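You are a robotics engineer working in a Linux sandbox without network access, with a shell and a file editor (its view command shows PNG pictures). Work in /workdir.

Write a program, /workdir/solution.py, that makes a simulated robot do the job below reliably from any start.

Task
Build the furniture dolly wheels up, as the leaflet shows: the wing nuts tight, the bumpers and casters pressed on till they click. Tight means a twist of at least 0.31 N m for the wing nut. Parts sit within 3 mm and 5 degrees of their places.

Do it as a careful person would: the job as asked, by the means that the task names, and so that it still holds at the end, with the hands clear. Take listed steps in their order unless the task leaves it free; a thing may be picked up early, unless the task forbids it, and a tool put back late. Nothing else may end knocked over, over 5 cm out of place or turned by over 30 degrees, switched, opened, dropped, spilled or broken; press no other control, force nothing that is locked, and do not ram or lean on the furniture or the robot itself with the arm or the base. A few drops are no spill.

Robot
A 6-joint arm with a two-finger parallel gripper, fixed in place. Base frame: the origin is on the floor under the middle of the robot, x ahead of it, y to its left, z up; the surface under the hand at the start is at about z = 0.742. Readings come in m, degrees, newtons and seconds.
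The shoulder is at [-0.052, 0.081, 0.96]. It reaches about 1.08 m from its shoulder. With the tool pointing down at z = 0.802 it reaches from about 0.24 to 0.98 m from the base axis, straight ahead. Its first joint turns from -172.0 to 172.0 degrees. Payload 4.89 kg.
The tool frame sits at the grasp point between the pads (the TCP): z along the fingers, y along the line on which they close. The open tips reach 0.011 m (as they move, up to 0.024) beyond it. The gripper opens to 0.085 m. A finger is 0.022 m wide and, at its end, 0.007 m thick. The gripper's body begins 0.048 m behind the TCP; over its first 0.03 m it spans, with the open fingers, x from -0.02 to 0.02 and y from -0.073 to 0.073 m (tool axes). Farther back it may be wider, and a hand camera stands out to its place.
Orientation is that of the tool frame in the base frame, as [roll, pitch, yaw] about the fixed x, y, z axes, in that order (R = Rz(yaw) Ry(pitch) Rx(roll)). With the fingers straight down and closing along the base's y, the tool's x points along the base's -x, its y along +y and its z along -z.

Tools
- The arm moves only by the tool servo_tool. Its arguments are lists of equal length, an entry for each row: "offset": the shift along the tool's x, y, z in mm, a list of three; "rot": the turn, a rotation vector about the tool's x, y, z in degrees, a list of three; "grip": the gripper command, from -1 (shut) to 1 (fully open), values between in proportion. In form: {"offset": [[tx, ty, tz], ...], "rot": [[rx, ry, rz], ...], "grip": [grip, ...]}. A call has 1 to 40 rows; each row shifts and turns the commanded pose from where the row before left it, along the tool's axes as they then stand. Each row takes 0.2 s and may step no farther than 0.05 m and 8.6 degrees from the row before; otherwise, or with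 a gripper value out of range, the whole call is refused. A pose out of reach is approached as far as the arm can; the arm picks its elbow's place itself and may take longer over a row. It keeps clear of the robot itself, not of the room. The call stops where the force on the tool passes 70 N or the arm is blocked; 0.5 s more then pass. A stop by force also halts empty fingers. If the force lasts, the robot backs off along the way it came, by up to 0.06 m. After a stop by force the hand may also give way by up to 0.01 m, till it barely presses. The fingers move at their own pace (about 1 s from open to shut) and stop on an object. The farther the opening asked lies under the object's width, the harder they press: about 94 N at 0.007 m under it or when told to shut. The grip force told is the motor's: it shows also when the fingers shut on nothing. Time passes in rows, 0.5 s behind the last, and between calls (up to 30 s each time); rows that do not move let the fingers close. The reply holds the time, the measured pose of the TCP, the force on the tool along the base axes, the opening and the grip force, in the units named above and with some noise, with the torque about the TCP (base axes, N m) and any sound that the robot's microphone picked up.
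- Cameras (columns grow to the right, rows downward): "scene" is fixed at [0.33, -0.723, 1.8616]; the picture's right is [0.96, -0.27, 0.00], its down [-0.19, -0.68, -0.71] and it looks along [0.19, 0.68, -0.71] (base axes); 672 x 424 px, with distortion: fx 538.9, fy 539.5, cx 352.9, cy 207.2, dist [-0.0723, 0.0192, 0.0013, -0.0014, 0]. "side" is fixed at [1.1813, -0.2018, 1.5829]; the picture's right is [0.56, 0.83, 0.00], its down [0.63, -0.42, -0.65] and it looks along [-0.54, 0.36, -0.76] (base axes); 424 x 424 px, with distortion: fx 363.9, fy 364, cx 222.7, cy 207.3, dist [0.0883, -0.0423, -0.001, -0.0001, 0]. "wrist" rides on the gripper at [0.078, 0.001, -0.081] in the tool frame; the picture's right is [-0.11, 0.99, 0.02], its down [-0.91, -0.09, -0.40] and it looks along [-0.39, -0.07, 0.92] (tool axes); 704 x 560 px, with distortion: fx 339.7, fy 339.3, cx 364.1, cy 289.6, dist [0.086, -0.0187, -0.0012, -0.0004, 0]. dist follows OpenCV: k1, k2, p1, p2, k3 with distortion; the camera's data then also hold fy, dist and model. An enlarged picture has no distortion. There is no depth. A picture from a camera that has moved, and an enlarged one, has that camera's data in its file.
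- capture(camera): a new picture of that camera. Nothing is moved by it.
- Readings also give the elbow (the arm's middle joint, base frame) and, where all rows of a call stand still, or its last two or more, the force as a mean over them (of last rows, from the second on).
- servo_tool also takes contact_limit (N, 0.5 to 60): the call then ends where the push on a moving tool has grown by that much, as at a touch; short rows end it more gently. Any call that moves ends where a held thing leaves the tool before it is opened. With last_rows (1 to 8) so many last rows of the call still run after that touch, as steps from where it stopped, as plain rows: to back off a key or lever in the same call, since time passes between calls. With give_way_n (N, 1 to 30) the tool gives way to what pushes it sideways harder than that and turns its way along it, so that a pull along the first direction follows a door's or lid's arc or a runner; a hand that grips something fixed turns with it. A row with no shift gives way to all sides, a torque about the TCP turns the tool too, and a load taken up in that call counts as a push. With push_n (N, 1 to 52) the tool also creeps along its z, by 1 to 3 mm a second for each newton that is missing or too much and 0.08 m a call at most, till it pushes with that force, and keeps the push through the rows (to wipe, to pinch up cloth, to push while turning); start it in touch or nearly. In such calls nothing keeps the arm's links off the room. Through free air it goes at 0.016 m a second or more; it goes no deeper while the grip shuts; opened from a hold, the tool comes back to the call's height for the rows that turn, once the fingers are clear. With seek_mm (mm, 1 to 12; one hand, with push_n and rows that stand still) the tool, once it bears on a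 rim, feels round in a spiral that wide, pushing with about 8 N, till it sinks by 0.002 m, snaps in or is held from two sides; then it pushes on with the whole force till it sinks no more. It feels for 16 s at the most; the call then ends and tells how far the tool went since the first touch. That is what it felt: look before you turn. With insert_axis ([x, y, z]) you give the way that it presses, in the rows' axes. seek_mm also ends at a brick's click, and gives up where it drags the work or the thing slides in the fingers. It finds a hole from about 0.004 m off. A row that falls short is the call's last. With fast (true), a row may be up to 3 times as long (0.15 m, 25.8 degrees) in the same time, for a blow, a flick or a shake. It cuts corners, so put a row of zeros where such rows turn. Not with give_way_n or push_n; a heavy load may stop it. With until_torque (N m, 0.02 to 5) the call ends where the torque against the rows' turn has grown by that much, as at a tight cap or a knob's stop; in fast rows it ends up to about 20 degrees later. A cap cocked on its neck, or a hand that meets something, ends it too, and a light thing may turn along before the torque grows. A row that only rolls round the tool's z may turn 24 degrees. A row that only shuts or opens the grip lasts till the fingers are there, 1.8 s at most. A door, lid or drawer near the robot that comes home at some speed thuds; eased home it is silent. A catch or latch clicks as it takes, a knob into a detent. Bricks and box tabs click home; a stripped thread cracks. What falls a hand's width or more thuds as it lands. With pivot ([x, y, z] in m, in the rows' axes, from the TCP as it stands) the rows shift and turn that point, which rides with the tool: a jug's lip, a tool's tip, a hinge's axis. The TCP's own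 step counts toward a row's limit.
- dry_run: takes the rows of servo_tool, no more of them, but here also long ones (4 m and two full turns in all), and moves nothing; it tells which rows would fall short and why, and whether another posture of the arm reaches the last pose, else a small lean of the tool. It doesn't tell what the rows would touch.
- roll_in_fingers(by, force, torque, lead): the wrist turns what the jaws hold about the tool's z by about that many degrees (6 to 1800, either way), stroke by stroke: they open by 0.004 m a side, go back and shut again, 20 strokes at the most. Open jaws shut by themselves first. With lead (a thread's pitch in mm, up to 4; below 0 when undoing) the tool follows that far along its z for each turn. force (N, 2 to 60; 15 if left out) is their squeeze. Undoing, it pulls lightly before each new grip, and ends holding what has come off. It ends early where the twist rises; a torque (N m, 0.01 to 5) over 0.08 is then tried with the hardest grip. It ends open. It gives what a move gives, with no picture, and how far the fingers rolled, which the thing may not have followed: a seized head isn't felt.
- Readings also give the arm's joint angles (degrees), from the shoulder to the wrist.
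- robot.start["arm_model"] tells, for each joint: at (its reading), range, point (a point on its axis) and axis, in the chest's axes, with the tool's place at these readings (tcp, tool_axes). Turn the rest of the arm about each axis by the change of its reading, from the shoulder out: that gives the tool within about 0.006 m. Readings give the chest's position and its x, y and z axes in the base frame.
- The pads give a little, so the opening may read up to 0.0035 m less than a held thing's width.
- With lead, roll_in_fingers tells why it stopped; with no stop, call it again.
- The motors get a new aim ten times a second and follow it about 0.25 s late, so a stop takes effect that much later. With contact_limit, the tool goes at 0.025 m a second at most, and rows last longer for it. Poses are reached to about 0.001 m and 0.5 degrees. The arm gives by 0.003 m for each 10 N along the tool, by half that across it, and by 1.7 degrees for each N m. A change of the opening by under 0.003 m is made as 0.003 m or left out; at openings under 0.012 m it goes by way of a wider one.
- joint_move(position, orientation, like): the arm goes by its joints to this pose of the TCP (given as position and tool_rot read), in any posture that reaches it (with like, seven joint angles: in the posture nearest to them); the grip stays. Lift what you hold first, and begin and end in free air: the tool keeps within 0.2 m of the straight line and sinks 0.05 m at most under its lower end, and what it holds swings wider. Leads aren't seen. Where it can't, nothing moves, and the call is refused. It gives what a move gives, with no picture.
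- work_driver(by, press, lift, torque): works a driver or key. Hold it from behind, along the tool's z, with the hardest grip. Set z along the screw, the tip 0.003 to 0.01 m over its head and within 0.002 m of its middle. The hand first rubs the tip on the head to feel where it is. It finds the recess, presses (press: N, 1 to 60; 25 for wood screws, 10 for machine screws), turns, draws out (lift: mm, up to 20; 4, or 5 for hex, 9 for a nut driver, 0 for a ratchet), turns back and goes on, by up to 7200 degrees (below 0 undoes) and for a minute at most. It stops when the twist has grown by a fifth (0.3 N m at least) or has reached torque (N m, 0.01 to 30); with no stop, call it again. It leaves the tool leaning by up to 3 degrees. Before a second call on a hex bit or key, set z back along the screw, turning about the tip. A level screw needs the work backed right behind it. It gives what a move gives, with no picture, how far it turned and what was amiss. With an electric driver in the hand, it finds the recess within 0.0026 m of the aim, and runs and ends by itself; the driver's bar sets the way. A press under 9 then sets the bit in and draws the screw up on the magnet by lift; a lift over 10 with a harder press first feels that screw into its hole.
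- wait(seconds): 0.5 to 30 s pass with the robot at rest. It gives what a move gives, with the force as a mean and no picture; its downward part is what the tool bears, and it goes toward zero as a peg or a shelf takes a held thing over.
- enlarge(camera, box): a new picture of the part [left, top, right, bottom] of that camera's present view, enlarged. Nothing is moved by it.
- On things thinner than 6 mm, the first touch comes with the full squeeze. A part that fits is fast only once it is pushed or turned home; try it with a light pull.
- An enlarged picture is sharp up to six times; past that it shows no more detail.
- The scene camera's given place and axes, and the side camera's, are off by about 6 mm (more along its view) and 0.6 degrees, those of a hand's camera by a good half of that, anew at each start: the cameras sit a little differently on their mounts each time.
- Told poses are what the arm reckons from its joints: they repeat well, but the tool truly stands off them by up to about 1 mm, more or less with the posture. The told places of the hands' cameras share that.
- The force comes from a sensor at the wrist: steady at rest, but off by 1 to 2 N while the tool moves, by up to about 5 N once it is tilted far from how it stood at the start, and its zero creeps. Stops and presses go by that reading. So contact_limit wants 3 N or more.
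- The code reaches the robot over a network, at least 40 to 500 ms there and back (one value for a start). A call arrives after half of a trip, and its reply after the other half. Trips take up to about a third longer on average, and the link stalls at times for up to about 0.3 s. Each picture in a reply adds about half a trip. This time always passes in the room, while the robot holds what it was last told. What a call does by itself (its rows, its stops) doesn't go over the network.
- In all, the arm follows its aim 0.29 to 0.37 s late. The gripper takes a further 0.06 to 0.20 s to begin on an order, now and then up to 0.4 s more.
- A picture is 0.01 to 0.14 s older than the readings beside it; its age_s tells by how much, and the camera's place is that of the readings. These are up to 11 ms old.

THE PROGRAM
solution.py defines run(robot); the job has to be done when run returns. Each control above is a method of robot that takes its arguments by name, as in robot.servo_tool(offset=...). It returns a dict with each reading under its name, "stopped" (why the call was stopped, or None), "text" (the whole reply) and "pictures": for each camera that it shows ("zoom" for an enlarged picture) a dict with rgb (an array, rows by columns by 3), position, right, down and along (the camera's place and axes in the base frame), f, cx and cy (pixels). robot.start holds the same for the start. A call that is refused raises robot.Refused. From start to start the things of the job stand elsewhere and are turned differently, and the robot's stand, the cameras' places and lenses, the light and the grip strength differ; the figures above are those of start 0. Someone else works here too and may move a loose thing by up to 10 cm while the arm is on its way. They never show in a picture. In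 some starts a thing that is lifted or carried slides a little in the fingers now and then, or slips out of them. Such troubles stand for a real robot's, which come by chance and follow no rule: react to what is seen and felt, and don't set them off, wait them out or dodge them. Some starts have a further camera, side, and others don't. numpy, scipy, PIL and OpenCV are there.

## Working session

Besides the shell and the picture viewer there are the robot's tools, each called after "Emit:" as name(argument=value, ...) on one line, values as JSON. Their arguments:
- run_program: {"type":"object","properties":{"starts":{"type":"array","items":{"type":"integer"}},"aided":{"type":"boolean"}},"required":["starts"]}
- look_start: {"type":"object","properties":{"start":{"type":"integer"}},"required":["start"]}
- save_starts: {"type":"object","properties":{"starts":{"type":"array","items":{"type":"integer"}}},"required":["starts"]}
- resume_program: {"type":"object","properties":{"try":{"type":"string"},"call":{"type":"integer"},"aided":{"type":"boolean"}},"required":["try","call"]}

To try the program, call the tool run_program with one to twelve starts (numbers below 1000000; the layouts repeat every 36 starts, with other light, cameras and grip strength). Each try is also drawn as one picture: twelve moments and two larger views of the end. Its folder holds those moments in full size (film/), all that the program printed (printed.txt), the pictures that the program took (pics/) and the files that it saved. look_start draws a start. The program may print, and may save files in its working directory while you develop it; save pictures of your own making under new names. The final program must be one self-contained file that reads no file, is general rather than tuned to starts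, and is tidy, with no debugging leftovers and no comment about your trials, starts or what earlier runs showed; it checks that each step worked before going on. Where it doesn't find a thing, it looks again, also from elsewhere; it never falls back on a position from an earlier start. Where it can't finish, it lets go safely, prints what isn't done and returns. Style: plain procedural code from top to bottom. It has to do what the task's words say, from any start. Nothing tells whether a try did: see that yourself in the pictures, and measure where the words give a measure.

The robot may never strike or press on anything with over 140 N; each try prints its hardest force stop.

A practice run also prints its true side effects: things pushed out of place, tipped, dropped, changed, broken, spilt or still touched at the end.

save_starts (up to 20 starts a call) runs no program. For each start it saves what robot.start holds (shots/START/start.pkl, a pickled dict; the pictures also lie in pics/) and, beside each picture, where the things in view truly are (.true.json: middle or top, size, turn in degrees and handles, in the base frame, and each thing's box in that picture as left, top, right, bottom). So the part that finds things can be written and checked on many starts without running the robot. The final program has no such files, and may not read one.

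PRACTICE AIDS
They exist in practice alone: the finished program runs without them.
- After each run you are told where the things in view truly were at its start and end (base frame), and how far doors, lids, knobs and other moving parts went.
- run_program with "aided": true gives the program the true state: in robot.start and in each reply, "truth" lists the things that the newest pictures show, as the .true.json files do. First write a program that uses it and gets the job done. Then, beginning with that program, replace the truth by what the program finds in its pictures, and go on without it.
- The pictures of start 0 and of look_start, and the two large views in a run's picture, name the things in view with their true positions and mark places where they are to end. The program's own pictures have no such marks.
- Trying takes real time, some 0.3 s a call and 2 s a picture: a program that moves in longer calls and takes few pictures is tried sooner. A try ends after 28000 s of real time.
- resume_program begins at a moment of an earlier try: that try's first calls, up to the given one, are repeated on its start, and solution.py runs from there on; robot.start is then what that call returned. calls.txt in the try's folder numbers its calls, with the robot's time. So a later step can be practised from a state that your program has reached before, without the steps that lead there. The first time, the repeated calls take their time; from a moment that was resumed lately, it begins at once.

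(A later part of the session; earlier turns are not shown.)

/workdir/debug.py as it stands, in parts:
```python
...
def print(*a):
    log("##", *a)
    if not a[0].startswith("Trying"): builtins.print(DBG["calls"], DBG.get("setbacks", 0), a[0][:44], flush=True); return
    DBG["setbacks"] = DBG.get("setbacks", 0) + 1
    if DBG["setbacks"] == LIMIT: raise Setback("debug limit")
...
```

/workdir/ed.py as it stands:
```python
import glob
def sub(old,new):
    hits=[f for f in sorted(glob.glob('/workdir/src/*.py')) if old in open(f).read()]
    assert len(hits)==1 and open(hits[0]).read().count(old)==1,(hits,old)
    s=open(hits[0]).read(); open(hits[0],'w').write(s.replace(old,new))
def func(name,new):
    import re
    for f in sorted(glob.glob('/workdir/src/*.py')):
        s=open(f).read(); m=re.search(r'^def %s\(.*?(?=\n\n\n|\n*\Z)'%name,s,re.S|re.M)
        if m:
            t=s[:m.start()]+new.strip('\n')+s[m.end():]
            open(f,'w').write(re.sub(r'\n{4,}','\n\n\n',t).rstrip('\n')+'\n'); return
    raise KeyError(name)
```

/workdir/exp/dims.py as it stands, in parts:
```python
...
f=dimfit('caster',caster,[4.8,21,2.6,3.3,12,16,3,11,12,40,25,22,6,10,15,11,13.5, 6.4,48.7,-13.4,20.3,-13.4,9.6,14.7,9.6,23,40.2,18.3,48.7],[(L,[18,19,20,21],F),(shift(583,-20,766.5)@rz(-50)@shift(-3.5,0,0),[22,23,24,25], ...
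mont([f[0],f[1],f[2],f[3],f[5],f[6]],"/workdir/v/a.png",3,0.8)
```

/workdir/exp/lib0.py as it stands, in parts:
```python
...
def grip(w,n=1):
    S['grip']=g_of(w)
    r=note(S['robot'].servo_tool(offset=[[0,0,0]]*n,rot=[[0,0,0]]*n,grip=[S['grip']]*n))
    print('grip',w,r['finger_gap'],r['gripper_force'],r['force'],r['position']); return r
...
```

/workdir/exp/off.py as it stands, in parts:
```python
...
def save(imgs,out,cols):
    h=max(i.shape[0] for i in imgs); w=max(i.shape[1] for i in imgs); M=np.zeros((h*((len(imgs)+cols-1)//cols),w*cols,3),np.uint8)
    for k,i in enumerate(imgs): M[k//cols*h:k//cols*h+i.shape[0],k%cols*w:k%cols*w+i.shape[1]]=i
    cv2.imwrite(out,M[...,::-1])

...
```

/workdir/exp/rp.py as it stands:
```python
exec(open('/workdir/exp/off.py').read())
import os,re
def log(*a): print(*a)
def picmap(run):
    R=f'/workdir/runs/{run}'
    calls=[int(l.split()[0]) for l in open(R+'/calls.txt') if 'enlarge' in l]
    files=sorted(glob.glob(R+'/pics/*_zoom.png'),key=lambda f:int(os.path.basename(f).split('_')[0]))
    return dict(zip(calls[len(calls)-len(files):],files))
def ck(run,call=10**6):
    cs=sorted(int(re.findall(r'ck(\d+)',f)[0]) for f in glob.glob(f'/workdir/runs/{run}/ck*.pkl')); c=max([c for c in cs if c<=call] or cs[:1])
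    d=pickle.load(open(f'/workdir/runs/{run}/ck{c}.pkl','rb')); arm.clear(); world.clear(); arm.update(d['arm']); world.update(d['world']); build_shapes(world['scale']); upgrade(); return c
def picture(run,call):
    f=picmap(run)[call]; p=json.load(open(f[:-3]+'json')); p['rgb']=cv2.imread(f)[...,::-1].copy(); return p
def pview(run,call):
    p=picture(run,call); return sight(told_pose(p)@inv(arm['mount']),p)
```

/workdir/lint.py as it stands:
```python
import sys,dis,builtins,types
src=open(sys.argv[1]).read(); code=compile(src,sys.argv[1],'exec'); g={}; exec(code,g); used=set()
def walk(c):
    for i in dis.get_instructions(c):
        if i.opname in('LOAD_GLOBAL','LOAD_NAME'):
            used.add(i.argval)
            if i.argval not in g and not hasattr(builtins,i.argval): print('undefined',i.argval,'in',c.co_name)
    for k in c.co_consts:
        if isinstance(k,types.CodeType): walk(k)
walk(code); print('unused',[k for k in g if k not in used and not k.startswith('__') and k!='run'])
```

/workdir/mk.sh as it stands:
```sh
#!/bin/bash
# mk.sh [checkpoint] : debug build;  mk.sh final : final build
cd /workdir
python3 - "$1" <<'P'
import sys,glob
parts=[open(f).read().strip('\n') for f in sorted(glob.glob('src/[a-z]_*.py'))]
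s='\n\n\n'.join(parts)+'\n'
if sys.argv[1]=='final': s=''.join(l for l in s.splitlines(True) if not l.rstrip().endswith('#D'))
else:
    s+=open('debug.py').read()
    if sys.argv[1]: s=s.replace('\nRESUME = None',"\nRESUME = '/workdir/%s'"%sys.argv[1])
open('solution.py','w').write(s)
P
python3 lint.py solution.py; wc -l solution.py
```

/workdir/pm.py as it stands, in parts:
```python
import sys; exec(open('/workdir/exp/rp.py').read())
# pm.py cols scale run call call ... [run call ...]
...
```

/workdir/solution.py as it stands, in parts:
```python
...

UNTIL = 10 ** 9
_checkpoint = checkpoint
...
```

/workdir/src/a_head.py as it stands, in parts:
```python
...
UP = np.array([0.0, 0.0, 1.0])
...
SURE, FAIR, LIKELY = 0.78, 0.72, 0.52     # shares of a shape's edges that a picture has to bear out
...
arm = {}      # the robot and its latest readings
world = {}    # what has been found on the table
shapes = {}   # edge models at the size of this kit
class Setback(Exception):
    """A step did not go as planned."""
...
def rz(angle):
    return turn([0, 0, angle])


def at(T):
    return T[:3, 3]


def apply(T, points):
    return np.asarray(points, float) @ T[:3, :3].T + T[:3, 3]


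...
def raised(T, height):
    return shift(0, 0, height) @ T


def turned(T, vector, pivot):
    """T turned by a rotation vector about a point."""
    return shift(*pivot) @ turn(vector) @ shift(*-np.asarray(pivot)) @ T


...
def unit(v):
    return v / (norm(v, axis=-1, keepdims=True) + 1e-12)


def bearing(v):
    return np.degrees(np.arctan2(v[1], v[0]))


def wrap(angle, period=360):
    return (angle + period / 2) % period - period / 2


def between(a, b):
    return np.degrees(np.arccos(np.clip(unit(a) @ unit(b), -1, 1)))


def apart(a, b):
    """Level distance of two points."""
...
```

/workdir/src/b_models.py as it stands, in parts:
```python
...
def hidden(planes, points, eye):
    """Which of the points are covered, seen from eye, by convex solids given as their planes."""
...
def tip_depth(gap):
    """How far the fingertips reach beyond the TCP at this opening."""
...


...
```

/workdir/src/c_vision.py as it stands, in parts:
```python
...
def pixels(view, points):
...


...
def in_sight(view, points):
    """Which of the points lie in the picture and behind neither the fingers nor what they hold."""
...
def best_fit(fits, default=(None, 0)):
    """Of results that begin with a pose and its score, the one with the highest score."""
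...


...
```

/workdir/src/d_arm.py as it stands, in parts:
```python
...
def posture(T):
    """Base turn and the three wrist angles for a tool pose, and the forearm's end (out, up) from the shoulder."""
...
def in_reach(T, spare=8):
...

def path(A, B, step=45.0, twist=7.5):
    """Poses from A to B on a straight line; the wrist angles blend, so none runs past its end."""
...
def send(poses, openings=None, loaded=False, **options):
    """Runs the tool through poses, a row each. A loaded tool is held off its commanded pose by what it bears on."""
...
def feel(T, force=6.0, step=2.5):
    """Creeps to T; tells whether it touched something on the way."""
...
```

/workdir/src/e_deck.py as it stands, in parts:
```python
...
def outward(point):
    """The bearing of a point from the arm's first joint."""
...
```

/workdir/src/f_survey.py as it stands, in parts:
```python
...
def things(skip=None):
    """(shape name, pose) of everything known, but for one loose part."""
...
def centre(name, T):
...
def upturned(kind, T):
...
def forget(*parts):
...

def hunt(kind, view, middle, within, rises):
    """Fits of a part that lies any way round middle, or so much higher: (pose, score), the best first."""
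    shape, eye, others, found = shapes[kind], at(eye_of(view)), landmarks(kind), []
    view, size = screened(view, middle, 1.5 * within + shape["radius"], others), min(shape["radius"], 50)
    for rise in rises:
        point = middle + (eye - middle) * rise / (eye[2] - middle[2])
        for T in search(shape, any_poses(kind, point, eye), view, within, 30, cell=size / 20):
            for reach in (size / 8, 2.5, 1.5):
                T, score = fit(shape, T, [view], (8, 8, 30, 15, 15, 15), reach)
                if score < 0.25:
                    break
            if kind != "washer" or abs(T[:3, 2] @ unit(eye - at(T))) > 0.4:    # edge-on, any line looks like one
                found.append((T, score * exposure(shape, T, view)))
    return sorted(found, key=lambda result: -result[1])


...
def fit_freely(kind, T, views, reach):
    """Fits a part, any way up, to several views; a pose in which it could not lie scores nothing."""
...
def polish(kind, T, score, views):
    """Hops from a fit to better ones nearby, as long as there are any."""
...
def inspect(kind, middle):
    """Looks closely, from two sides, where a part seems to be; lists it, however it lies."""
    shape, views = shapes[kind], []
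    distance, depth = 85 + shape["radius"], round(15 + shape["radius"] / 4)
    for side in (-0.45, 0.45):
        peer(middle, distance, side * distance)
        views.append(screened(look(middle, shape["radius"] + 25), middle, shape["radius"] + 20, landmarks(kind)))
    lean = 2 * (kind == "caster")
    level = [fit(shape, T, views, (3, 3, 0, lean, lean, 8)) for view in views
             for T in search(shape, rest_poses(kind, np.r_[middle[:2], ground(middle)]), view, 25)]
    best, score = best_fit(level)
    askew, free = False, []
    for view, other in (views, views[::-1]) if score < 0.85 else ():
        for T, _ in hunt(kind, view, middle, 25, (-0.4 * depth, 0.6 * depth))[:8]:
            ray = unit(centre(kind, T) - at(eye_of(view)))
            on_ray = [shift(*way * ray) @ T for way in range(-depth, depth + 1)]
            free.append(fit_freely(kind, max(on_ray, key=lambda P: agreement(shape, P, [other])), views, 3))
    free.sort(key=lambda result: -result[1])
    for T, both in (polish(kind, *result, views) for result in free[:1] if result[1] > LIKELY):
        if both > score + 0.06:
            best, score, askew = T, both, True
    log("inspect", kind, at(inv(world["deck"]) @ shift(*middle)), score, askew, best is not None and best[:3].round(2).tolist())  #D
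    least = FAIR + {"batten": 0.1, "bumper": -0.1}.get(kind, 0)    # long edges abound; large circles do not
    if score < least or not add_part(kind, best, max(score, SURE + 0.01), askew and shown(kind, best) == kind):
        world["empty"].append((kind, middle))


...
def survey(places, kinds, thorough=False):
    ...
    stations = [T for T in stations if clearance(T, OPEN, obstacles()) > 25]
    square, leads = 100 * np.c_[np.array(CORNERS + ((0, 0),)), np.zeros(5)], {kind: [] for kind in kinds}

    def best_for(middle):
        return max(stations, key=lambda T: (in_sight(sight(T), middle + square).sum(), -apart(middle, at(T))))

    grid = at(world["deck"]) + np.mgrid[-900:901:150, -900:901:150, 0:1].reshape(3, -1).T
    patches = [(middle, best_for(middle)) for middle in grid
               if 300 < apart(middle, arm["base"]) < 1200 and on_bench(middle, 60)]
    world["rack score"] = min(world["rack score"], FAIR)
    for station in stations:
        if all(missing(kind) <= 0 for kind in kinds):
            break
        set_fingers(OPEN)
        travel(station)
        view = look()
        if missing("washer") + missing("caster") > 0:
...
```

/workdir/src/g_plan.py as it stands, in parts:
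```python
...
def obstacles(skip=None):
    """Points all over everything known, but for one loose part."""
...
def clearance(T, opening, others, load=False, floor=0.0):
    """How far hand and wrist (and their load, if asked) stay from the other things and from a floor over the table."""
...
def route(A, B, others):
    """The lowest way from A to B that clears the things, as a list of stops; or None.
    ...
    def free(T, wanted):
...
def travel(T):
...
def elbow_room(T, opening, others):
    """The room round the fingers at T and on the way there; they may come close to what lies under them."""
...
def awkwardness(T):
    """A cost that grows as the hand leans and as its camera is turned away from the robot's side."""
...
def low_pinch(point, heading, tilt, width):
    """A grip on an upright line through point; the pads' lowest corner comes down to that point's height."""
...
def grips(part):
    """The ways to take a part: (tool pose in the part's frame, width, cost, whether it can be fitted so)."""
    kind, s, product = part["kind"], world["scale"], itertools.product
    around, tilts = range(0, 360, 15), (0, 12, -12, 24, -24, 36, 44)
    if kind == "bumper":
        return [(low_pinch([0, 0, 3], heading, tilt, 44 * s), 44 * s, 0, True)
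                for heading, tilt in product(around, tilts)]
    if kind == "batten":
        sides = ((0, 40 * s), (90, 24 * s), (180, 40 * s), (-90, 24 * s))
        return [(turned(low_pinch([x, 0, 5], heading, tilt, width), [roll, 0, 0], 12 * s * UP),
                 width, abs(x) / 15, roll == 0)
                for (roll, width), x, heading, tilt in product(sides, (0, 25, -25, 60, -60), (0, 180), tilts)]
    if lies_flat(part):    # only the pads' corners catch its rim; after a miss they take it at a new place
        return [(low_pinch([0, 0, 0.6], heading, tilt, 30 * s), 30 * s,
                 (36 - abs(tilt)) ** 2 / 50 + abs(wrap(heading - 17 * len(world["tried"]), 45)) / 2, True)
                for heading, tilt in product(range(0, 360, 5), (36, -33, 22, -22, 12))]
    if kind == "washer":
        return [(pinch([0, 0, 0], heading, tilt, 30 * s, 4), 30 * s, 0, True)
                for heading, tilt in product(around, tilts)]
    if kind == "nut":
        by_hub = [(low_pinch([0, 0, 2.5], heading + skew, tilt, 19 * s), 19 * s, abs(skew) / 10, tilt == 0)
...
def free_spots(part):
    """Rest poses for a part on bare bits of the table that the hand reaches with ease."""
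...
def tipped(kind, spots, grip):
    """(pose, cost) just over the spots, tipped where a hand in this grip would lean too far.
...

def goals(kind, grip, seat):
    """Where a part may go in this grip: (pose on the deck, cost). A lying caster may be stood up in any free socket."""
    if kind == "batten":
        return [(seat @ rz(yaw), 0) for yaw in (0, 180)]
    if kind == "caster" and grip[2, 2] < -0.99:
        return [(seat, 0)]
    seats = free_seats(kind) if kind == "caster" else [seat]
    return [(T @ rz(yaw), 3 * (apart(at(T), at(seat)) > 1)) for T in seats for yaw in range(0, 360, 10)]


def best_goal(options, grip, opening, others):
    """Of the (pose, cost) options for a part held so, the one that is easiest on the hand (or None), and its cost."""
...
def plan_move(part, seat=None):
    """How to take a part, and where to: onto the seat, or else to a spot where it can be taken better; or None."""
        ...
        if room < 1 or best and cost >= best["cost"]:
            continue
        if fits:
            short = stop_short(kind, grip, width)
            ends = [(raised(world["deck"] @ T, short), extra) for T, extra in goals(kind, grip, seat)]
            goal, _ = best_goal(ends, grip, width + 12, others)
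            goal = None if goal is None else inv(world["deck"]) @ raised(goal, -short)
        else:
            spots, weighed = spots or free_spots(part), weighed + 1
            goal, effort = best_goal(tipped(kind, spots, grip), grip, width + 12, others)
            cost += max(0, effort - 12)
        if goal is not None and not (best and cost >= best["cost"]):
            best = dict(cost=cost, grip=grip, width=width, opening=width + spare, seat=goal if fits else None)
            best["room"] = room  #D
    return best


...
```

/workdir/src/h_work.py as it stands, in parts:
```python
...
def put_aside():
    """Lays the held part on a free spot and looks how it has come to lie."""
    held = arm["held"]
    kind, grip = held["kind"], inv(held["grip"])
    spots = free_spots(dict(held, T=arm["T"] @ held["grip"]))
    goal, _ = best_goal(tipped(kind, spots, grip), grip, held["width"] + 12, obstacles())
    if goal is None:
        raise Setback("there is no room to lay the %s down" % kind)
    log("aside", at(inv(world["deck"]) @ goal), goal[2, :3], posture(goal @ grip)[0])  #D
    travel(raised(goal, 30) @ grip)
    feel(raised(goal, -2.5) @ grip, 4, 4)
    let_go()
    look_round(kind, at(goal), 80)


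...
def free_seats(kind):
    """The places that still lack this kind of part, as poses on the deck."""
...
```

```bash
cd /workdir && for r in 059_start66 060_start66 060_start102 055_start30; do echo $r; grep -E "found caster|inspect caster" runs/$r/log.txt 2>/dev/null | cut -c1-80 | head -7; done; ./mk.sh && sed -i 's/^UNTIL = 10 \*\* 9/UNTIL = 100/' solution.py; cat src/c_vision.py
```

```text
059_start66
138 160s found caster [163.7 182.2  16.4] -0.02 0.9
158 182s found caster [420.3 253.9  16.4] -0.02 0.87
160 182s found caster [228.6 293.4  16.6] -0.02 0.9
214 349s inspect caster [ 156.2 -196.6   15.9] 0.94 False [[-0.31, -0.04, -0.95,
214 349s found caster [ 193.6 -174.9   16.9] -0.03 0.94
760 1540s found caster [ 102.9 -157.8   17. ] -0.03 0.99
783 1588s found caster [-132.4  -64.5   46.6] 1.0 1.0
060_start66
139 161s found caster [163.4 182.3  16.5] -0.02 0.9
159 181s found caster [420.  253.8  16.5] -0.02 0.87
161 181s found caster [228.3 293.2  16.7] -0.03 0.91
215 359s inspect caster [ 156.3 -196.3   15.8] 0.94 False [[-0.31, -0.04, -0.95,
215 359s found caster [ 193.5 -175.    16.9] -0.03 0.94
819 1689s found caster [-133.   -64.3   46.6] 1.0 1.0
869 1785s found caster [-133.   -64.5   46.6] 1.0 1.0
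060_start102
138 151s found caster [163.4 180.6  17. ] -0.05 0.9
154 167s found caster [404.8 248.4  16.5] -0.02 0.89
156 167s found caster [228.2 294.5  16.7] -0.03 0.91
213 368s inspect caster [ 155.6 -197.7   15.6] 0.92 False [[-0.31, -0.04, -0.95,
213 368s found caster [ 192.8 -175.5   17. ] -0.03 0.92
776 1561s found caster [-132.1  -63.8   46.5] 1.0 1.0
836 1673s found caster [-132.1  -63.8   46.5] 1.0 1.0
055_start30
unused []
2138 solution.py

# ---------------------------------------------------------------- fitting shapes to pictures
# A view is an enlarged (so undistorted) picture with the camera's told pose, the tool's pose
# and the things that ride in front of the lens.

def eye_of(view):
    return view["told"] @ arm["eye_fix"]


def pixels(view, points):
    q = apply(inv(eye_of(view)), points)
    return view["f"] * q[..., :2] / np.maximum(q[..., 2:], 1.0) + view["centre"]


def washed_out(view, points):
    """Which of the points lie in plain white, where a dazzled camera can show no edge."""
    if not arm["dazzled"]:
        return np.zeros(len(points), bool)
    columns, rows = pixels(view, points).round().astype(int).T
    return cv2.blur(view["rgb"], (5, 5))[rows, columns].min(1) > WHITE


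def smoothed(view, sigma):
    """The picture at a set brightness, blurred by about sigma pixels; shadows and washed-out lights gain contrast."""
    level = max(0, round(2 * np.log2(max(sigma, 1e-3) / 0.9)))
    if level not in view["blurs"]:
        rgb = view["rgb"].astype(np.float32)
        lifted = np.sqrt(rgb + 6)
        lifted = lifted * (220 / lifted.mean()) + arm["dazzled"] * np.maximum(rgb - 215, 0)
        view["blurs"][level] = cv2.GaussianBlur(lifted, (0, 0), 0.9 * 2 ** (level / 2))
    return view["blurs"][level]


def in_sight(view, points):
    """Which of the points lie in the picture and behind neither the fingers nor what they hold."""
    uv = pixels(view, points)
    clear = (uv > 4).all(1) & (uv < view["size"] - 5).all(1)
    for planes, T in view["screens"]:
        clear[clear] = ~hidden(planes, apply(inv(T), points[clear]), apply(inv(T), at(eye_of(view))))
    return clear


def outline(shape, T, eye):
    """Places, directions and weights of the edge points that show from eye."""
    local = apply(inv(T), eye)
    rays = local - shape["points"]
    left, right = (rays * shape["left"]).sum(1) > 0, (rays * shape["right"]).sum(1) > 0
    shown = np.flatnonzero(((left ^ right) | (shape["crease"] & left)) & (shape["weight"] > 0))
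    shown = shown[~hidden(shape["planes"], shape["points"][shown], local)]
    return apply(T, shape["points"][shown]), shape["along"][shown] @ T[:3, :3].T, shape["weight"][shown]


def find_edges(shape, T, view, reach):
    """For each visible edge point: place, direction across, way to the picture's edge, weight, clearness."""
    eye = at(eye_of(view))
    points, along, weight = outline(shape, T, eye)
    keep = in_sight(view, points) & (norm(np.cross(unit(points - eye), along), axis=1) > 0.25)
    points, along, weight = points[keep], along[keep], weight[keep]
    if not len(points):
        return points, along, weight, weight, weight
    across = unit(np.cross(points - eye, along))
    pixel = np.median((points - eye) @ eye_of(view)[:3, 2]) / view["f"]
    reach = max(reach, 3 * pixel)
    step = max(reach / 12, 0.7 * pixel)
    ways = np.arange(-round(reach / step) - 2, round(reach / step) + 3) * step
    picture = smoothed(view, 0.9 * step / pixel)
    profile = 0
    for side in (-2 * step, 0, 2 * step):
        uv = pixels(view, (points + side * along)[:, None] + ways[:, None] * across[:, None])
        profile = profile + cv2.remap(picture, uv.astype(np.float32), None, cv2.INTER_LINEAR,
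                                      borderMode=cv2.BORDER_REPLICATE) / 3
    slope = norm(profile[:, 2:] - profile[:, :-2], axis=2)
    floor = 2.5 * np.percentile(slope, 20) + 1.5
    before, here, after = slope[:, :-2], slope[:, 1:-1], slope[:, 2:]
    clearness = np.clip((here - min(floor, 8)) / 8, 0, 1) * (here >= before) * (here > after)
    best = (clearness * here ** 0.3 * np.exp(-1.5 * (ways[2:-2] / reach) ** 2)).argmax(1)
    pick = np.arange(len(points)), best
    bend = np.minimum(before[pick] - 2 * here[pick] + after[pick], -1e-6)
    way = ways[2:-2][best] + step * np.clip((before[pick] - after[pick]) / (2 * bend), -0.5, 0.5)
    return points, across, way, weight, clearness[pick]


def agreement(shape, T, views):
    """The share of the shape's visible edges that the pictures bear out."""
    found = total = 0
    for view in views:
        pixel = norm(at(T) - at(eye_of(view))) / view["f"]
        tolerance = max(0.3 + min(shape["radius"], 100) / 150, 0.9 * pixel)
        points, _, way, weight, clearness = find_edges(shape, T, view, 2 * tolerance)
        borne_out = np.minimum(2 * clearness, 1) * (abs(way) < tolerance)
        found += (weight * borne_out).sum()
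        total += (weight * np.maximum(borne_out, 1 - 0.65 * washed_out(view, points))).sum()
    return found / max(total, 12)


def exposure(shape, T, view):
    """1 if enough of a shape shows for its fit to be trusted, else less."""
    points = outline(shape, T, at(eye_of(view)))[0]
    return min(1.0, in_sight(view, points).sum() / (0.55 * len(points) + 1))


def robust_step(A, ways, weights, softness, slack, so_far):
    """Least squares that discounts outliers; slack says how far each unknown may stray."""
    step = np.zeros(A.shape[1])
    for _ in range(4):
        w = 4 * weights / (1 + ((ways - A @ step) / softness) ** 2) ** 2 / max(softness, 0.3) ** 2 * 0.09
        step = np.linalg.solve(A.T @ (w[:, None] * A) + np.diag(slack ** -2.0),
                               A.T @ (w * ways) - so_far / slack ** 2)
    return step


def fit(shape, T, views, slack, reach=2.0, axes=np.eye(4)):
    """Draws the pose T to the pictures' edges. slack: leeway of the three shifts and turns along axes."""
    slack, so_far, R = np.maximum(np.array(slack, float), 1e-3), np.zeros(6), axes[:3, :3]
    for span in np.geomspace(reach, min(reach, 0.5 + shape["radius"] / 200), 5):
        found = [find_edges(shape, T, view, span) for view in views]
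        points, across, ways, weight, clearness = (np.concatenate(column) for column in zip(*found))
        pivot = apply(T, shape["middle"])
        A = np.c_[across @ R, np.radians(np.cross(points - pivot, across)) @ R]
        step = robust_step(A, ways, weight * clearness, 0.5 * span, slack, so_far)
        so_far += step
        T = shift(*R @ step[:3]) @ turned(T, R @ step[3:], pivot)
    return T, agreement(shape, T, views)


def best_fit(fits, default=(None, 0)):
    """Of results that begin with a pose and its score, the one with the highest score."""
    return max(fits, key=lambda result: result[1], default=default)


def from_above(view, middle, half, cell):
    """The picture laid on the level square round middle, and which of its cells are seen."""
    ticks = np.arange(-round(half / cell), round(half / cell) + 1) * cell
    places = np.dstack(np.meshgrid(ticks, ticks) + (np.zeros((len(ticks),) * 2),)) + middle
    pixel = norm(middle - at(eye_of(view))) / view["f"]
    flat = cv2.remap(smoothed(view, 0.5 * cell / pixel), pixels(view, places).astype(np.float32), None,
                     cv2.INTER_LINEAR, borderMode=cv2.BORDER_REPLICATE)
    coarse = cv2.resize(places, (len(ticks) // 6 + 1,) * 2)
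    seen = in_sight(view, coarse.reshape(-1, 3)).reshape(coarse.shape[:2])
    return flat, cv2.resize(seen.astype(np.float32), flat.shape[:2]) > 0.99


def edge_maps(flat, seen):
    """For eight directions, how surely an edge crosses that direction at each cell (0 to 1)."""
    gx, gy = cv2.Sobel(flat, cv2.CV_32F, 1, 0) / 4, cv2.Sobel(flat, cv2.CV_32F, 0, 1) / 4
    xx, yy, xy = (gx * gx).sum(2), (gy * gy).sum(2), (gx * gy).sum(2)
    power = xx + yy
    floor = 6 * np.percentile(power[seen], 30) + 30 if seen.any() else 1.0
    strength = power / (0.5 * power + 0.5 * cv2.dilate(power, np.ones((3, 3))) + floor) * seen
    cos2, sin2 = (xx - yy) / (power + 1e-6), 2 * xy / (power + 1e-6)
    maps = [strength * np.maximum(cos2 * np.cos(a) + sin2 * np.sin(a), 0) ** 2 for a in np.arange(8) * np.pi / 4]
    return [cv2.GaussianBlur(m.astype(np.float32), (0, 0), 0.6) for m in maps]


def long_lines(flat, length):
    """The cells on straight edges that are longer than the thing sought, and so not its own."""
    marked = np.zeros(flat.shape[:2], np.uint8)
    for colour in cv2.split(cv2.convertScaleAbs(flat, alpha=0.7)) if length < len(flat) else ():
        lines = cv2.createLineSegmentDetector().detect(colour)[0]
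        for a, b in () if lines is None else lines.reshape(-1, 2, 2).round().astype(int):
            if norm(a - b) > length:
                cv2.line(marked, a.tolist(), b.tolist(), 1, 3)
    return marked > 0


def match(maps, offsets, along, weight, margin):
    """Slides edge points (offsets in cells) over the maps; the result is smaller by margin all round."""
    size = len(maps[0]) - 2 * margin
    corners = np.clip(np.round(offsets).astype(int) + margin, 0, 2 * margin)
    directions = np.round(np.arctan2(along[:, 0], -along[:, 1]) / np.pi * 8).astype(int) % 8
    total = np.zeros((size, size), np.float32)
    for (x, y), direction, w in zip(corners, directions, weight):
        cv2.scaleAdd(maps[direction][y:y + size, x:x + size], float(w), total, total)
    return total / max(weight.sum(), 1e-6)


def search(shape, guesses, view, within, keep=3, spread=0.0, cell=0.5):
    """Tries each guessed pose at all level shifts up to within; gives the best few unlike poses, spread apart."""
    eye = at(eye_of(view))
    cell = max(cell, shape["radius"] / 150, min(within / 100, shape["radius"] / 36))
    middle = np.mean([apply(T, shape["middle"]) for T in guesses], axis=0)
    slant = norm(eye - middle) / (eye[2] - middle[2])
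    margin = round((shape["radius"] * min(slant + 0.1, 2) + 10) / cell)
    flat, seen = from_above(view, middle, (margin + round(within / cell)) * cell, cell)
    maps = edge_maps(flat, seen & ~long_lines(flat, 2.2 * shape["radius"] / cell))
    results, sides = [], {}
    for T in guesses:
        side = tuple(apply(inv(T), eye).round())
        if side not in sides:
            edges = outline(shape, np.eye(4), np.array(side))
            sides[side] = [column[::len(column) // 130 + 1] for column in edges]
        points, along, weight = sides[side]
        ends = [eye + (p - eye) * ((middle[2] - eye[2]) / (p[:, 2:] - eye[2]))
                for p in (apply(T, points), apply(T, points + 0.5 * along))]
        scores = match(maps, (ends[0] - middle)[:, :2] / cell, ends[1] - ends[0], weight, margin)
        for _ in range(min(keep, 3)):
            _, top, _, where = cv2.minMaxLoc(scores)
            results.append((top, (np.array(where) - len(scores) // 2) * cell, T))
            cv2.circle(scores, where, max(6, int(spread / cell)), 0.0, -1)
    results.sort(key=lambda result: -result[0])
    best = []
    for top, way, T in results:
        if len(best) == keep or top < 0.12:
            break
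        T = shift(*way, 0) @ T
        gaps = [apart(apply(T, shape["middle"]), apply(B, shape["middle"])) for B in best]
        crowded = sum(gap < 25 for gap in gaps) >= max(3, keep * 25 / within)    # clutter must not take all the places
        unlike = all(gap >= spread and (gap > 8 * cell or norm((T - B)[:3, :3]) > 0.6) for gap, B in zip(gaps, best))
        if unlike and not crowded:
            best.append(T)
    return best
```

Emit:
run_program(starts=[138])

```text
start 138: the program ran to its end; ended at 129 s after 160 calls; force stops 0; side effects: none; picture: runs/061_start138/film.png
truly, at the start (base frame, m): caster batten middle [0.033, 0.65, 0.761], turned 55.0 degrees; caster batten middle [0.022, 0.777, 0.761], turned 46.0 degrees; washer middle [0.456, 0.227, 0.769], turned -12.0 degrees; washer middle [0.495, 0.299, 0.769], turned -24.0 degrees; washer middle [0.536, 0.37, 0.769], turned -51.0 degrees; washer middle [0.577, 0.445, 0.769], turned 148.0 degrees; corner bumper middle [-0.271, 0.731, 0.755], turned -175.0 degrees; wing nut middle [0.647, 0.201, 0.759], turned -77.0 degrees; caster middle [0.292, 0.272, 0.763], turned -108.0 degrees; corner bumper middle [-0.07, 0.792, 0.755], turned -122.0 degrees; wing nut middle [0.578, 0.28, 0.767], turned 112.0 degrees; caster middle [0.495, 0.578, 0.763], turned 93.0 degrees; corner bumper middle [0.107, 0.961, 0.755], turned -66.0 degrees; wing nut middle [0.607, 0.105, 0.759], turned 97.0 degrees; caster middle [0.61, 0.638, 0.763], turned 120.0 degrees; corner bumper middle [0.002, 0.874, 0.755], turned -86.0 degrees
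truly, at the end (base frame, m): caster batten middle [0.033, 0.65, 0.761], turned 55.0 degrees; caster batten middle [0.022, 0.777, 0.761], turned 46.0 degrees; washer middle [0.456, 0.227, 0.769], turned -12.0 degrees; washer middle [0.495, 0.299, 0.769], turned -24.0 degrees; washer middle [0.536, 0.37, 0.769], turned -51.0 degrees; washer middle [0.577, 0.445, 0.769], turned 148.0 degrees; corner bumper middle [-0.271, 0.731, 0.755], turned -175.0 degrees; wing nut middle [0.647, 0.201, 0.759], turned -77.0 degrees; caster middle [0.292, 0.272, 0.763], turned -108.0 degrees; corner bumper middle [-0.07, 0.792, 0.755], turned -122.0 degrees; wing nut middle [0.578, 0.28, 0.767], turned 112.0 degrees; caster middle [0.495, 0.578, 0.763], turned 93.0 degrees; corner bumper middle [0.107, 0.961, 0.755], turned -66.0 degrees; wing nut middle [0.607, 0.105, 0.759], turned 97.0 degrees; caster middle [0.61, 0.638, 0.763], turned 120.0 degrees; corner bumper middle [0.002, 0.874, 0.755], turned -86.0 degrees
158 0 Giving up: debug end.
160 0 Not done: 4 x bumper, 2 x batten, 4 x washer
```

```bash
cd /workdir && grep -E "caster|deck" runs/061_start138/log.txt | cut -c1-100; cat > exp/who.py <<'E'
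exec(open('/workdir/exp/rp.py').read())
run='061_start138'; ck(run); arm['gap']=85.0
P=np.array([292,272,763.]); imgs=[]
for call in picmap(run):
    if call<31: continue
    v=pview(run,call); uv=pixels(v,P)
    if (uv>0).all() and (uv<v['size']).all():
        print(call,uv.round(),round(v['f']),in_sight(v,P+np.array([[0,0,0],[40,0,0],[-40,0,0],[0,40,0],[0,-40,0.]])),at(inv(world['deck'])@v['tool']).round())
        im=v['rgb'].copy(); cv2.circle(im,tuple(int(x) for x in uv),4,(255,0,0),-1); cv2.putText(im,str(call),(10,40),0,1.2,(255,255,0),2); imgs.append(cv2.resize(im,None,fx=.45,fy=.45,interpolation=cv2.INTER_AREA))
save(imgs[:16],'/workdir/v/a.png',4)
E
python3 exp/who.py
```

```text
26 44s deck [235.9 521.7 746.9] -32.01 103.35 [0.3 1.1 0.7] [ 0.1 -0.1  0.1] 0.93
85 74s found caster [ 193.3 -175.2   16.9] -0.03 0.94
140 108s found caster [180.6 174.3  16.5] -0.02 0.88
141 108s found caster [251.7 283.   16.4] -0.02 0.82
158 120s found caster [404.6 248.8  16.5] -0.02 0.87
160 129s ## Not done: 4 x bumper, 2 x batten, 4 x washer, 4 x nut, 4 x caster.
33 [475.  53.] 303 [ True  True  True  True  True] [ 380. -110.  480.]
35 [323. 104.] 595 [ True  True  True  True  True] [ 380. -110.  480.]
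36 [526.  91.] 600 [ True  True  True  True  True] [ 380. -110.  480.]
49 [593. 103.] 1016 [ True  True False  True  True] [ 380. -110.  480.]
50 [420. 243.] 1787 [ True  True  True  True  True] [ 380. -110.  480.]
65 [279.  77.] 303 [ True  True  True  True  True] [  -0. -111.  480.]
66 [374.  80.] 676 [ True  True  True  True  True] [  -0. -111.  480.]
67 [598. 187.] 735 [ True  True  True  True  True] [   0. -111.  480.]
84 [173.  49.] 1077 [ True  True  True  True False] [  -0. -111.  480.]
85 [258. 268.] 1557 [ True  True  True  True  True] [  -0. -111.  480.]
```

View /workdir/v/a.png

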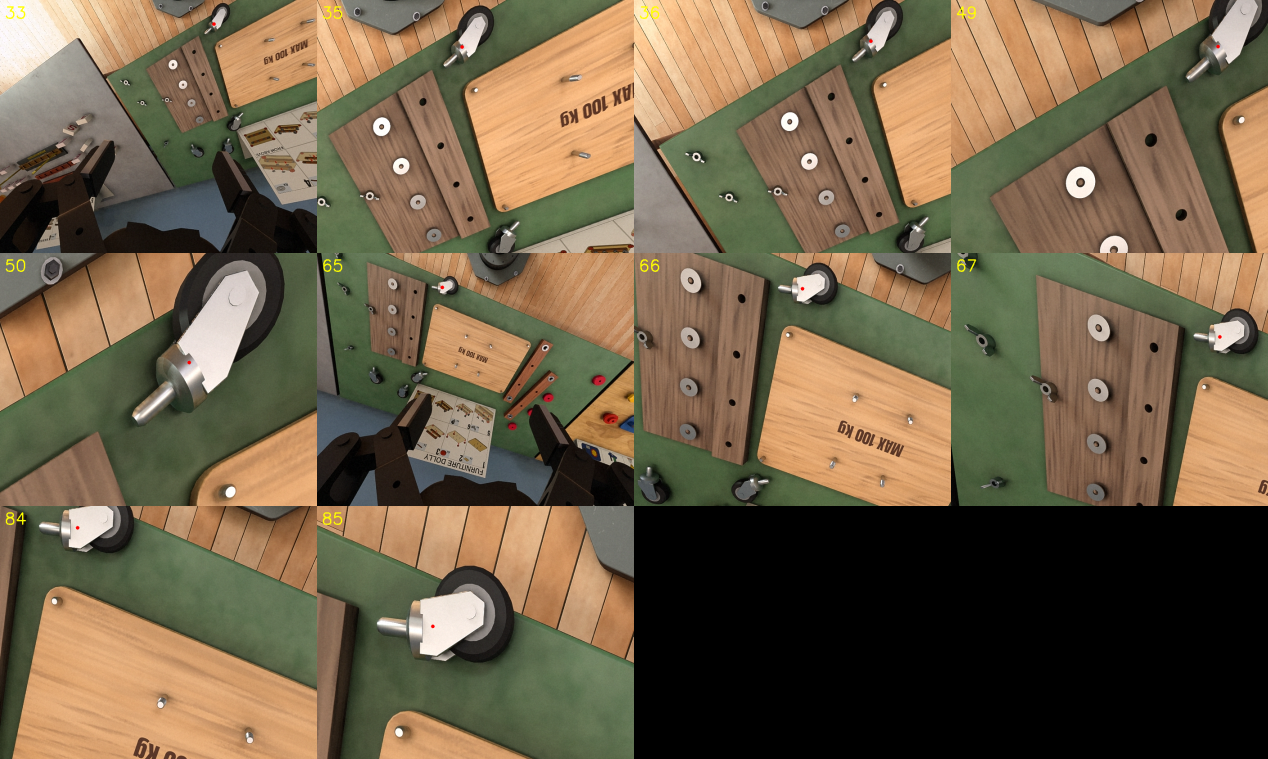

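```bash
cd /workdir && cp -r src src_060 && cat > /tmp/e.py <<'E'
from ed import *
sub('''if 300 < apart(middle, arm["base"]) < 1200''','''if 190 < apart(middle, arm["base"]) < 1200''')
sub('''def hunt(kind, view, middle, within, rises):''','''def on_leaflet(point, eye):
    """Whether what shows at a point can only be a drawing: the line of sight meets the leaflet high over the table."""
    foot = eye + (point - eye) * (eye[2] - world["level"] - 35) / (eye[2] - point[2])
    return any(hidden(shapes[name]["planes"], apply(inv(T), [foot]), apply(inv(T), eye))[0]
               for name, T in things() if name == "leaflet")


def hunt(kind, view, middle, within, rises):''')
sub('''            if kind != "washer" or abs(T[:3, 2] @ unit(eye - at(T))) > 0.4:    # edge-on, any line looks like one
''','''            edge_on = kind == "washer" and abs(T[:3, 2] @ unit(eye - at(T))) < 0.4    # then any line looks like one
            if not edge_on and not on_leaflet(centre(kind, T), eye):
''')
sub('''    free.sort(key=lambda result: -result[1])
    for T, both in (polish(kind, *result, views) for result in free[:1] if result[1] > LIKELY):
        if both > score + 0.06:
''','''    T, both = best_fit(free)
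    if both > LIKELY:
        T, both = polish(kind, T, both, views)
        log("flipped", both, fit_freely(kind, upturned(kind, T), views, 3)[1])  #D
        T, both = best_fit([(T, both), fit_freely(kind, upturned(kind, T), views, 3)])
        if both > score + 0.06:
''')
sub('''        return [(turned(low_pinch([x, 0, 5], heading, tilt, width), [roll, 0, 0], 12 * s * UP),
                 width, abs(x) / 15, roll == 0)
                for (roll, width), x, heading, tilt in product(sides, (0, 25, -25, 60, -60), (0, 180), tilts)]
''','''        by_middle = [(turned(low_pinch([x, 0, 5], heading, tilt, width), [roll, 0, 0], 12 * s * UP),
                      width, abs(x) / 15, roll == 0)
                     for (roll, width), x, heading, tilt in product(sides, (0, 25, -25, 60, -60), (0, 180), tilts)]
        by_end = [(turned(rz(yaw) @ low_pinch([-128 * s, 0, 1], 0, tilt, 40 * s), [180, 0, 0], 12 * s * UP),
                   40 * s, (50 - tilt) / 3, False) for yaw, tilt in product((0, 180), (50, 42, 34))]
        return by_middle + by_end
''')
sub('''def goals(kind, grip, seat):''','''def by_its_end(kind, grip):
    """Whether this is a grip on one end of a batten, from its underside."""
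    return kind == "batten" and abs(grip[0, 3]) > 100 and grip[2, 2] > 0.3


def somersault(spots, grip, others):
    """For a batten held by its end: a spot, and the tool poses that lay it there top up; or (None, None).

    The batten is swung past upright and set on its far end. As the held end comes down, it swivels between the pads.
    """
    s, side = world["scale"], np.sign(grip[0, 3])
    pads, foot = apply(grip, (tip_depth(40 * s) - 10) * UP), np.array([-150 * s * side, 0, 0])
    arc = [turned(turned(grip, [0, -130 * side * (1 - share), 0], pads), [0, -60 * side * share, 0], foot)
           for share in np.linspace(1, 0.015, 25)]
    for T in sorted(spots, key=lambda T: awkwardness(T @ arc[0])):
        if all(clearance(T @ P, 40 * s + 12, others) > 2 for P in [raised(arc[0], 45)] + arc):
            return T, [T @ P for P in arc]
    return None, None


def goals(kind, grip, seat):''')
sub('''        else:
            spots, weighed = spots or free_spots(part), weighed + 1
''','''        elif by_its_end(kind, grip):
            spots = spots or free_spots(part)
            goal, _ = somersault(spots, grip, others)
        else:
            spots, weighed = spots or free_spots(part), weighed + 1
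''')
sub('''    goal, _ = best_goal(tipped(kind, spots, grip), grip, held["width"] + 12, obstacles())
    if goal is None:
        raise Setback("there is no room to lay the %s down" % kind)
    log("aside", at(inv(world["deck"]) @ goal), goal[2, :3], posture(goal @ grip)[0])  #D
    travel(raised(goal, 30) @ grip)
    feel(raised(goal, -2.5) @ grip, 4, 4)
''','''    goal, arc = somersault(spots, grip, obstacles()) if by_its_end(kind, grip) else (None, None)
    if arc:
        log("somersault", at(inv(world["deck"]) @ goal), posture(arc[0])[0], posture(arc[-1])[0])  #D
        travel(raised(arc[0], 45))
        arm["robot"].capture(camera="scene")  #D
        send(path(arm["aim"], arc[0], 10) + arc, loaded=True, contact_limit=25)
        log("laid", at(arm["T"]) - at(arc[-1]), arm["force"], arm["gap"])  #D
        arm["robot"].capture(camera="scene")  #D
    else:
        goal, _ = best_goal(tipped(kind, spots, grip), grip, held["width"] + 12, obstacles())
        if goal is None:
            raise Setback("there is no room to lay the %s down" % kind)
        log("aside", at(inv(world["deck"]) @ goal), goal[2, :3], posture(goal @ grip)[0])  #D
        travel(raised(goal, 30) @ grip)
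        feel(raised(goal, -2.5) @ grip, 4, 4)
''')
E
PYTHONPATH=. python3 /tmp/e.py; cat > exp/som.py <<'E'
exec(open('/workdir/exp/rp.py').read())
for c in (400,452,478,623):
    ck('060_start81',c)
    part=[p for p in world['loose'] if p['kind']=='batten'][0]
    t=time.time(); plan=plan_move(part,free_seats('batten')[0])
    print(c,round(time.time()-t,1),part['T'][2,2].round(2),plan['cost'],at(plan['grip']),plan['grip'][:3,2],posture(part['T']@plan['grip'])[0])
    if by_its_end('batten',plan['grip']):
        T,arc=somersault(free_spots(part),plan['grip'],obstacles(part))
        for P in arc[::12]: print('   ',at(inv(T)@P),(inv(T)@P)[:3,2],posture(P)[0])
        forget(part); arm['held']=dict(part,grip=inv(plan['grip'])); arm['gap']=41
        r=route(raised(part['T']@plan['grip'],43),raised(arc[0],45),obstacles()); print(r and [at(x) for x in r])
E
python3 exp/som.py
```

```text
400 11.9 -1.0 39.682391550326216 [-139.73   -0.     -0.15] [0.67 0.   0.74] [ 80.54   9.47 -41.34  76.34]
    [  7.02   0.   254.33] [ 0.98  0.   -0.21] [  66.     72.99  -44.71 -167.85]
    [-96.08   0.   161.18] [ 0.69  0.   -0.73] [  68.25   32.31  -30.92 -140.91]
    [-133.36   -0.     25.3 ] [ 0.16  0.   -0.99] [  62.36    6.71   -6.08 -138.  ]
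[array([ 207.28,  725.76, 1046.7 ]), array([ 413.89,  705.41, 1046.7 ])]
452 22.3 -1.0 96.53602501611078 [-0.9  -0.   -4.27] [0.21 0.   0.98] [ 54.29   6.07  10.29 -63.15]
478 21.8 -1.0 96.8848457808707 [-0.9  -0.   -4.27] [0.21 0.   0.98] [ 54.67   0.33  12.1  -89.27]
623 21.5 -1.0 96.52215668506354 [-0.9  -0.   -4.27] [0.21 0.   0.98] [ 54.47   6.19  10.21 -61.87]
```

```bash
cd /workdir && cat > /tmp/e.py <<'E'
from ed import *
sub('''        by_end = [(turned(rz(yaw) @ low_pinch([-128 * s, 0, 1], 0, tilt, 40 * s), [180, 0, 0], 12 * s * UP),
                   40 * s, (50 - tilt) / 3, False) for yaw, tilt in product((0, 180), (50, 42, 34))]
''','''        by_end = [(upturned(kind, rz(yaw)) @ low_pinch([-128 * s * np.sign(tilt), 0, 5], 0, tilt, 40 * s),
                   40 * s, (52 - abs(tilt)) / 3, False) for yaw, tilt in product((0, 180), (41, 33, 25, -33, -43, -52))]
''')
E
PYTHONPATH=. python3 /tmp/e.py; cat > exp/som2.py <<'E'
exec(open('/workdir/exp/rp.py').read())
for c in (400,452,478,623):
    ck('060_start81',c)
    part=[p for p in world['loose'] if p['kind']=='batten'][0]; O=obstacles(part); spots=free_spots(part)
    print(c,len(spots),[round(wrap(bearing(T[:3,0])-outward(at(T)))) for T in spots])
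    for g,w,cost,_ in grips(part):
        if by_its_end('batten',g):
            T=part['T']@g
            if in_reach(T,12): print('  ',at(g).round(),g[:3,2],posture(T)[0].round(),round(elbow_room(T,w+14,O),1),somersault(spots,g,O)[1] is not None)
E
python3 exp/som2.py
```

```text
400 34 [-69, -49, -29, -9, 11, 31, 51, 71, 91, 111, 131, 151, 171, -169, -149, -129, -109, -89, -68, -48, -28, -8, 12, 112, 132, 152, 172, -168, -44, -24, -4, 136, 156, 176]
   [-139.   -0.   -2.] [0.66 0.   0.75] [ 80.   9. -40.  76.] 9.3 False
   [-137.   -0.   -3.] [0.54 0.   0.84] [ 78.   9. -32.  75.] 9.5 False
   [-134.   -0.   -3.] [0.42 0.   0.91] [ 75.   7. -24.  73.] 9.7 False
   [134.  -0.  -3.] [-0.42 -0.    0.91] [  46.  -18.   17. -138.] -99.0 False
   [-137.    0.   -3.] [ 0.54 -0.    0.84] [  78.    9.  -32. -105.] 9.5 False
   [-140.    0.   -2.] [ 0.68 -0.    0.73] [  81.   10.  -42. -104.] 9.2 False
   [-143.    0.   -1.] [ 0.79 -0.    0.62] [  83.   10.  -52. -102.] 8.9 True
452 34 [-69, -49, -29, -9, 11, 31, 51, 71, 91, 111, 131, 151, 171, -169, -149, -129, -109, -89, -66, -46, -26, -6, 14, 114, 134, 154, 174, -166, -44, -24, -4, 136, 156, 176]
   [-139.   -0.   -2.] [0.66 0.   0.75] [ 35.   7.  40. -80.] -1.0 False
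   [-137.   -0.   -3.] [0.54 0.   0.84] [ 38.   7.  32. -78.] 10.6 False
   [-134.   -0.   -3.] [0.42 0.   0.91] [ 41.   7.  24. -76.] 10.8 False
   [-137.    0.   -3.] [ 0.54 -0.    0.84] [ 38.   7.  32. 102.] 10.6 False
   [-140.    0.   -2.] [ 0.68 -0.    0.73] [35.  7. 42. 99.] 10.3 False
   [-143.    0.   -1.] [ 0.79 -0.    0.62] [32.  6. 52. 97.] 5.3 True
478 34 [-69, -49, -29, -9, 11, 31, 51, 71, 91, 111, 131, 151, 171, -169, -149, -129, -109, -89, -66, -46, -26, -6, 14, 114, 134, 154, 174, -166, -44, -24, -4, 136, 156, 176]
   [-139.   -0.   -2.] [0.66 0.   0.75] [  37.  -14.   39. -112.] -1.0 False
   [-137.   -0.   -3.] [0.54 0.   0.84] [  39.   -9.   32. -108.] -1.0 False
   [-134.   -0.   -3.] [0.42 0.   0.91] [  41.   -6.   24. -104.] 10.4 False
   [134.  -0.  -3.] [-0.42 -0.    0.91] [ 74.  -9. -23. 112.] -99.0 False
   [-137.    0.   -3.] [ 0.54 -0.    0.84] [39. -9. 32. 72.] 10.6 False
   [-140.    0.   -2.] [ 0.68 -0.    0.73] [ 36. -16.  41.  67.] -1.0 False
   [-143.    0.   -1.] [ 0.79 -0.    0.62] [ 34. -23.  48.  60.] -1.0 True
623 34 [-69, -49, -29, -9, 11, 31, 51, 71, 91, 111, 131, 151, 171, -169, -149, -129, -109, -89, -66, -46, -26, -6, 14, 114, 134, 154, 174, -166, -44, -24, -4, 136, 156, 176]
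   [-139.   -0.   -2.] [0.66 0.   0.75] [ 35.   8.  40. -79.] -1.0 False
   [-137.   -0.   -3.] [0.54 0.   0.84] [ 38.   8.  32. -77.] 10.4 False
   [-134.   -0.   -3.] [0.42 0.   0.91] [ 41.   7.  24. -75.] 10.7 False
   [-137.    0.   -3.] [ 0.54 -0.    0.84] [ 38.   8.  32. 103.] 10.4 False
   [-140.    0.   -2.] [ 0.68 -0.    0.73] [ 35.   8.  42. 101.] 9.1 False
   [-143.    0.   -1.] [ 0.79 -0.    0.62] [32.  7. 52. 99.] -1.0 True
```

```bash
cd /workdir && cat > /tmp/e.py <<'E'
from ed import *
sub('''    arc = [turned(turned(grip, [0, -130 * side * (1 - share), 0], pads), [0, -60 * side * share, 0], foot)
''','''    swivel = between(grip[:3, 2], -UP)
    arc = [turned(turned(grip, [0, -swivel * side * (1 - share), 0], pads), [0, -70 * side * share, 0], foot)
''')
E
PYTHONPATH=. python3 /tmp/e.py; python3 exp/som2.py | grep -v "^[0-9]" | cut -c30-; cat > exp/som3.py <<'E'
exec(open('/workdir/exp/rp.py').read())
ck('060_start81',452); print(arm['base'],arm['hand'],arm['neck'],arm['upper'],arm['fore'])
part=[p for p in world['loose'] if p['kind']=='batten'][0]; O=obstacles(part); spots=free_spots(part)
cl=clearance
for g,w,cost,_ in grips(part)[-2:-1]:
    for S in spots:
        clearance=lambda *a:9
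        arc=somersault([S],g,O)[1]; clearance=cl
        print(round(apart(at(S),arm['base'])),posture(arc[0])[0].round(),posture(arc[0])[1].round(),[round(cl(P,w+12,O)) for P in arc[::6]])
E
python3 exp/som3.py | head -20
```

```text
0.   0.75] [ 80.   9. -40.  76.] 9.3 True
0.   0.84] [ 78.   9. -32.  75.] 9.5 True
0.   0.91] [ 75.   7. -24.  73.] 9.7 True
.    0.91] [  46.  -18.   17. -138.] -99.0 True
 -0.    0.84] [  78.    9.  -32. -105.] 9.5 True
 -0.    0.73] [  81.   10.  -42. -104.] 9.2 True
 -0.    0.62] [  83.   10.  -52. -102.] 8.9 True
0.   0.75] [ 35.   7.  40. -80.] -1.0 True
0.   0.84] [ 38.   7.  32. -78.] 10.6 True
0.   0.91] [ 41.   7.  24. -76.] 10.8 True
 -0.    0.84] [ 38.   7.  32. 102.] 10.6 True
 -0.    0.73] [35.  7. 42. 99.] 10.3 True
 -0.    0.62] [32.  6. 52. 97.] 5.3 True
0.   0.75] [  37.  -14.   39. -112.] -1.0 True
0.   0.84] [  39.   -9.   32. -108.] -1.0 True
0.   0.91] [  41.   -6.   24. -104.] 10.4 True
.    0.91] [ 74.  -9. -23. 112.] -99.0 True
 -0.    0.84] [39. -9. 32. 72.] 10.6 True
 -0.    0.73] [ 36. -16.  41.  67.] -1.0 True
 -0.    0.62] [ 34. -23.  48.  60.] -1.0 True
0.   0.75] [ 35.   8.  40. -79.] -1.0 True
0.   0.84] [ 38.   8.  32. -77.] 10.4 True
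0.   0.91] [ 41.   7.  24. -75.] 10.7 True
 -0.    0.84] [ 38.   8.  32. 103.] 10.4 True
 -0.    0.73] [ 35.   8.  42. 101.] 9.1 True
 -0.    0.62] [32.  7. 52. 99.] -1.0 True
[ 60.1   0.2 959.9] 242.0100837521491 99.98071598689039 424.97225454731915 392.0576231197272
785 [ 71.  38. -60.  48.] [649.  96.] [40, 40, 40, 40, 4]
785 [ 68.  58. -43.  24.] [617.  73.] [40, 40, 40, 40, 4]
785 [ 64.  65. -22.  10.] [583.  67.] [40, 40, 40, 40, 4]
785 [58. 67.  1. -1.] [562.  66.] [40, 40, 40, 40, 4]
785 [ 53.  65.  25. -11.] [560.  67.] [40, 40, 40, 40, 4]
785 [ 49.  56.  46. -26.] [575.  75.] [40, 40, 40, 40, 4]
785 [ 46.  33.  62. -53.] [594. 103.] [40, 40, 40, 40, 4]
785 [  46.  -10.   67. -101.] [637. 175.] [40, 40, 40, 40, 4]
785 [  47.  -43.   58. -138.] [723. 226.] [40, 40, 40, 40, 4]
785 [  49.  -57.   44. -156.] [797. 242.] [-99, -99, -99, 40, 4]
785 [  52.  -63.   29. -166.] [852. 247.] [-99, -99, -99, -99, 4]
785 [  55.  -66.   14. -174.] [889. 249.] [-99, -99, -99, -99, 4]
785 [ 59. -67.  -1. 180.] [906. 250.] [-99, -99, -99, -99, -99]
785 [ 63. -66. -16. 173.] [903. 249.] [-99, -99, -99, -99, -99]
785 [ 66. -63. -31. 165.] [880. 247.] [-99, -99, -99, -99, 4]
785 [ 69. -56. -46. 154.] [835. 240.] [-99, -99, -99, -99, 4]
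785 [ 71. -40. -60. 134.] [767. 221.] [40, 40, 40, 40, 4]
785 [ 71.  -3. -67.  93.] [688. 163.] [40, 40, 40, 40, 4]
797 [ 67.  42. -58.  43.] [657.  91.] [40, 40, 40, 40, 4]
```

```bash
cd /workdir && ./mk.sh runs/060_start81/ck400.pkl && sed -i 's/^UNTIL = 10 \*\* 9/UNTIL = 445/' solution.py
```

```text
unused []
2185 solution.py
```

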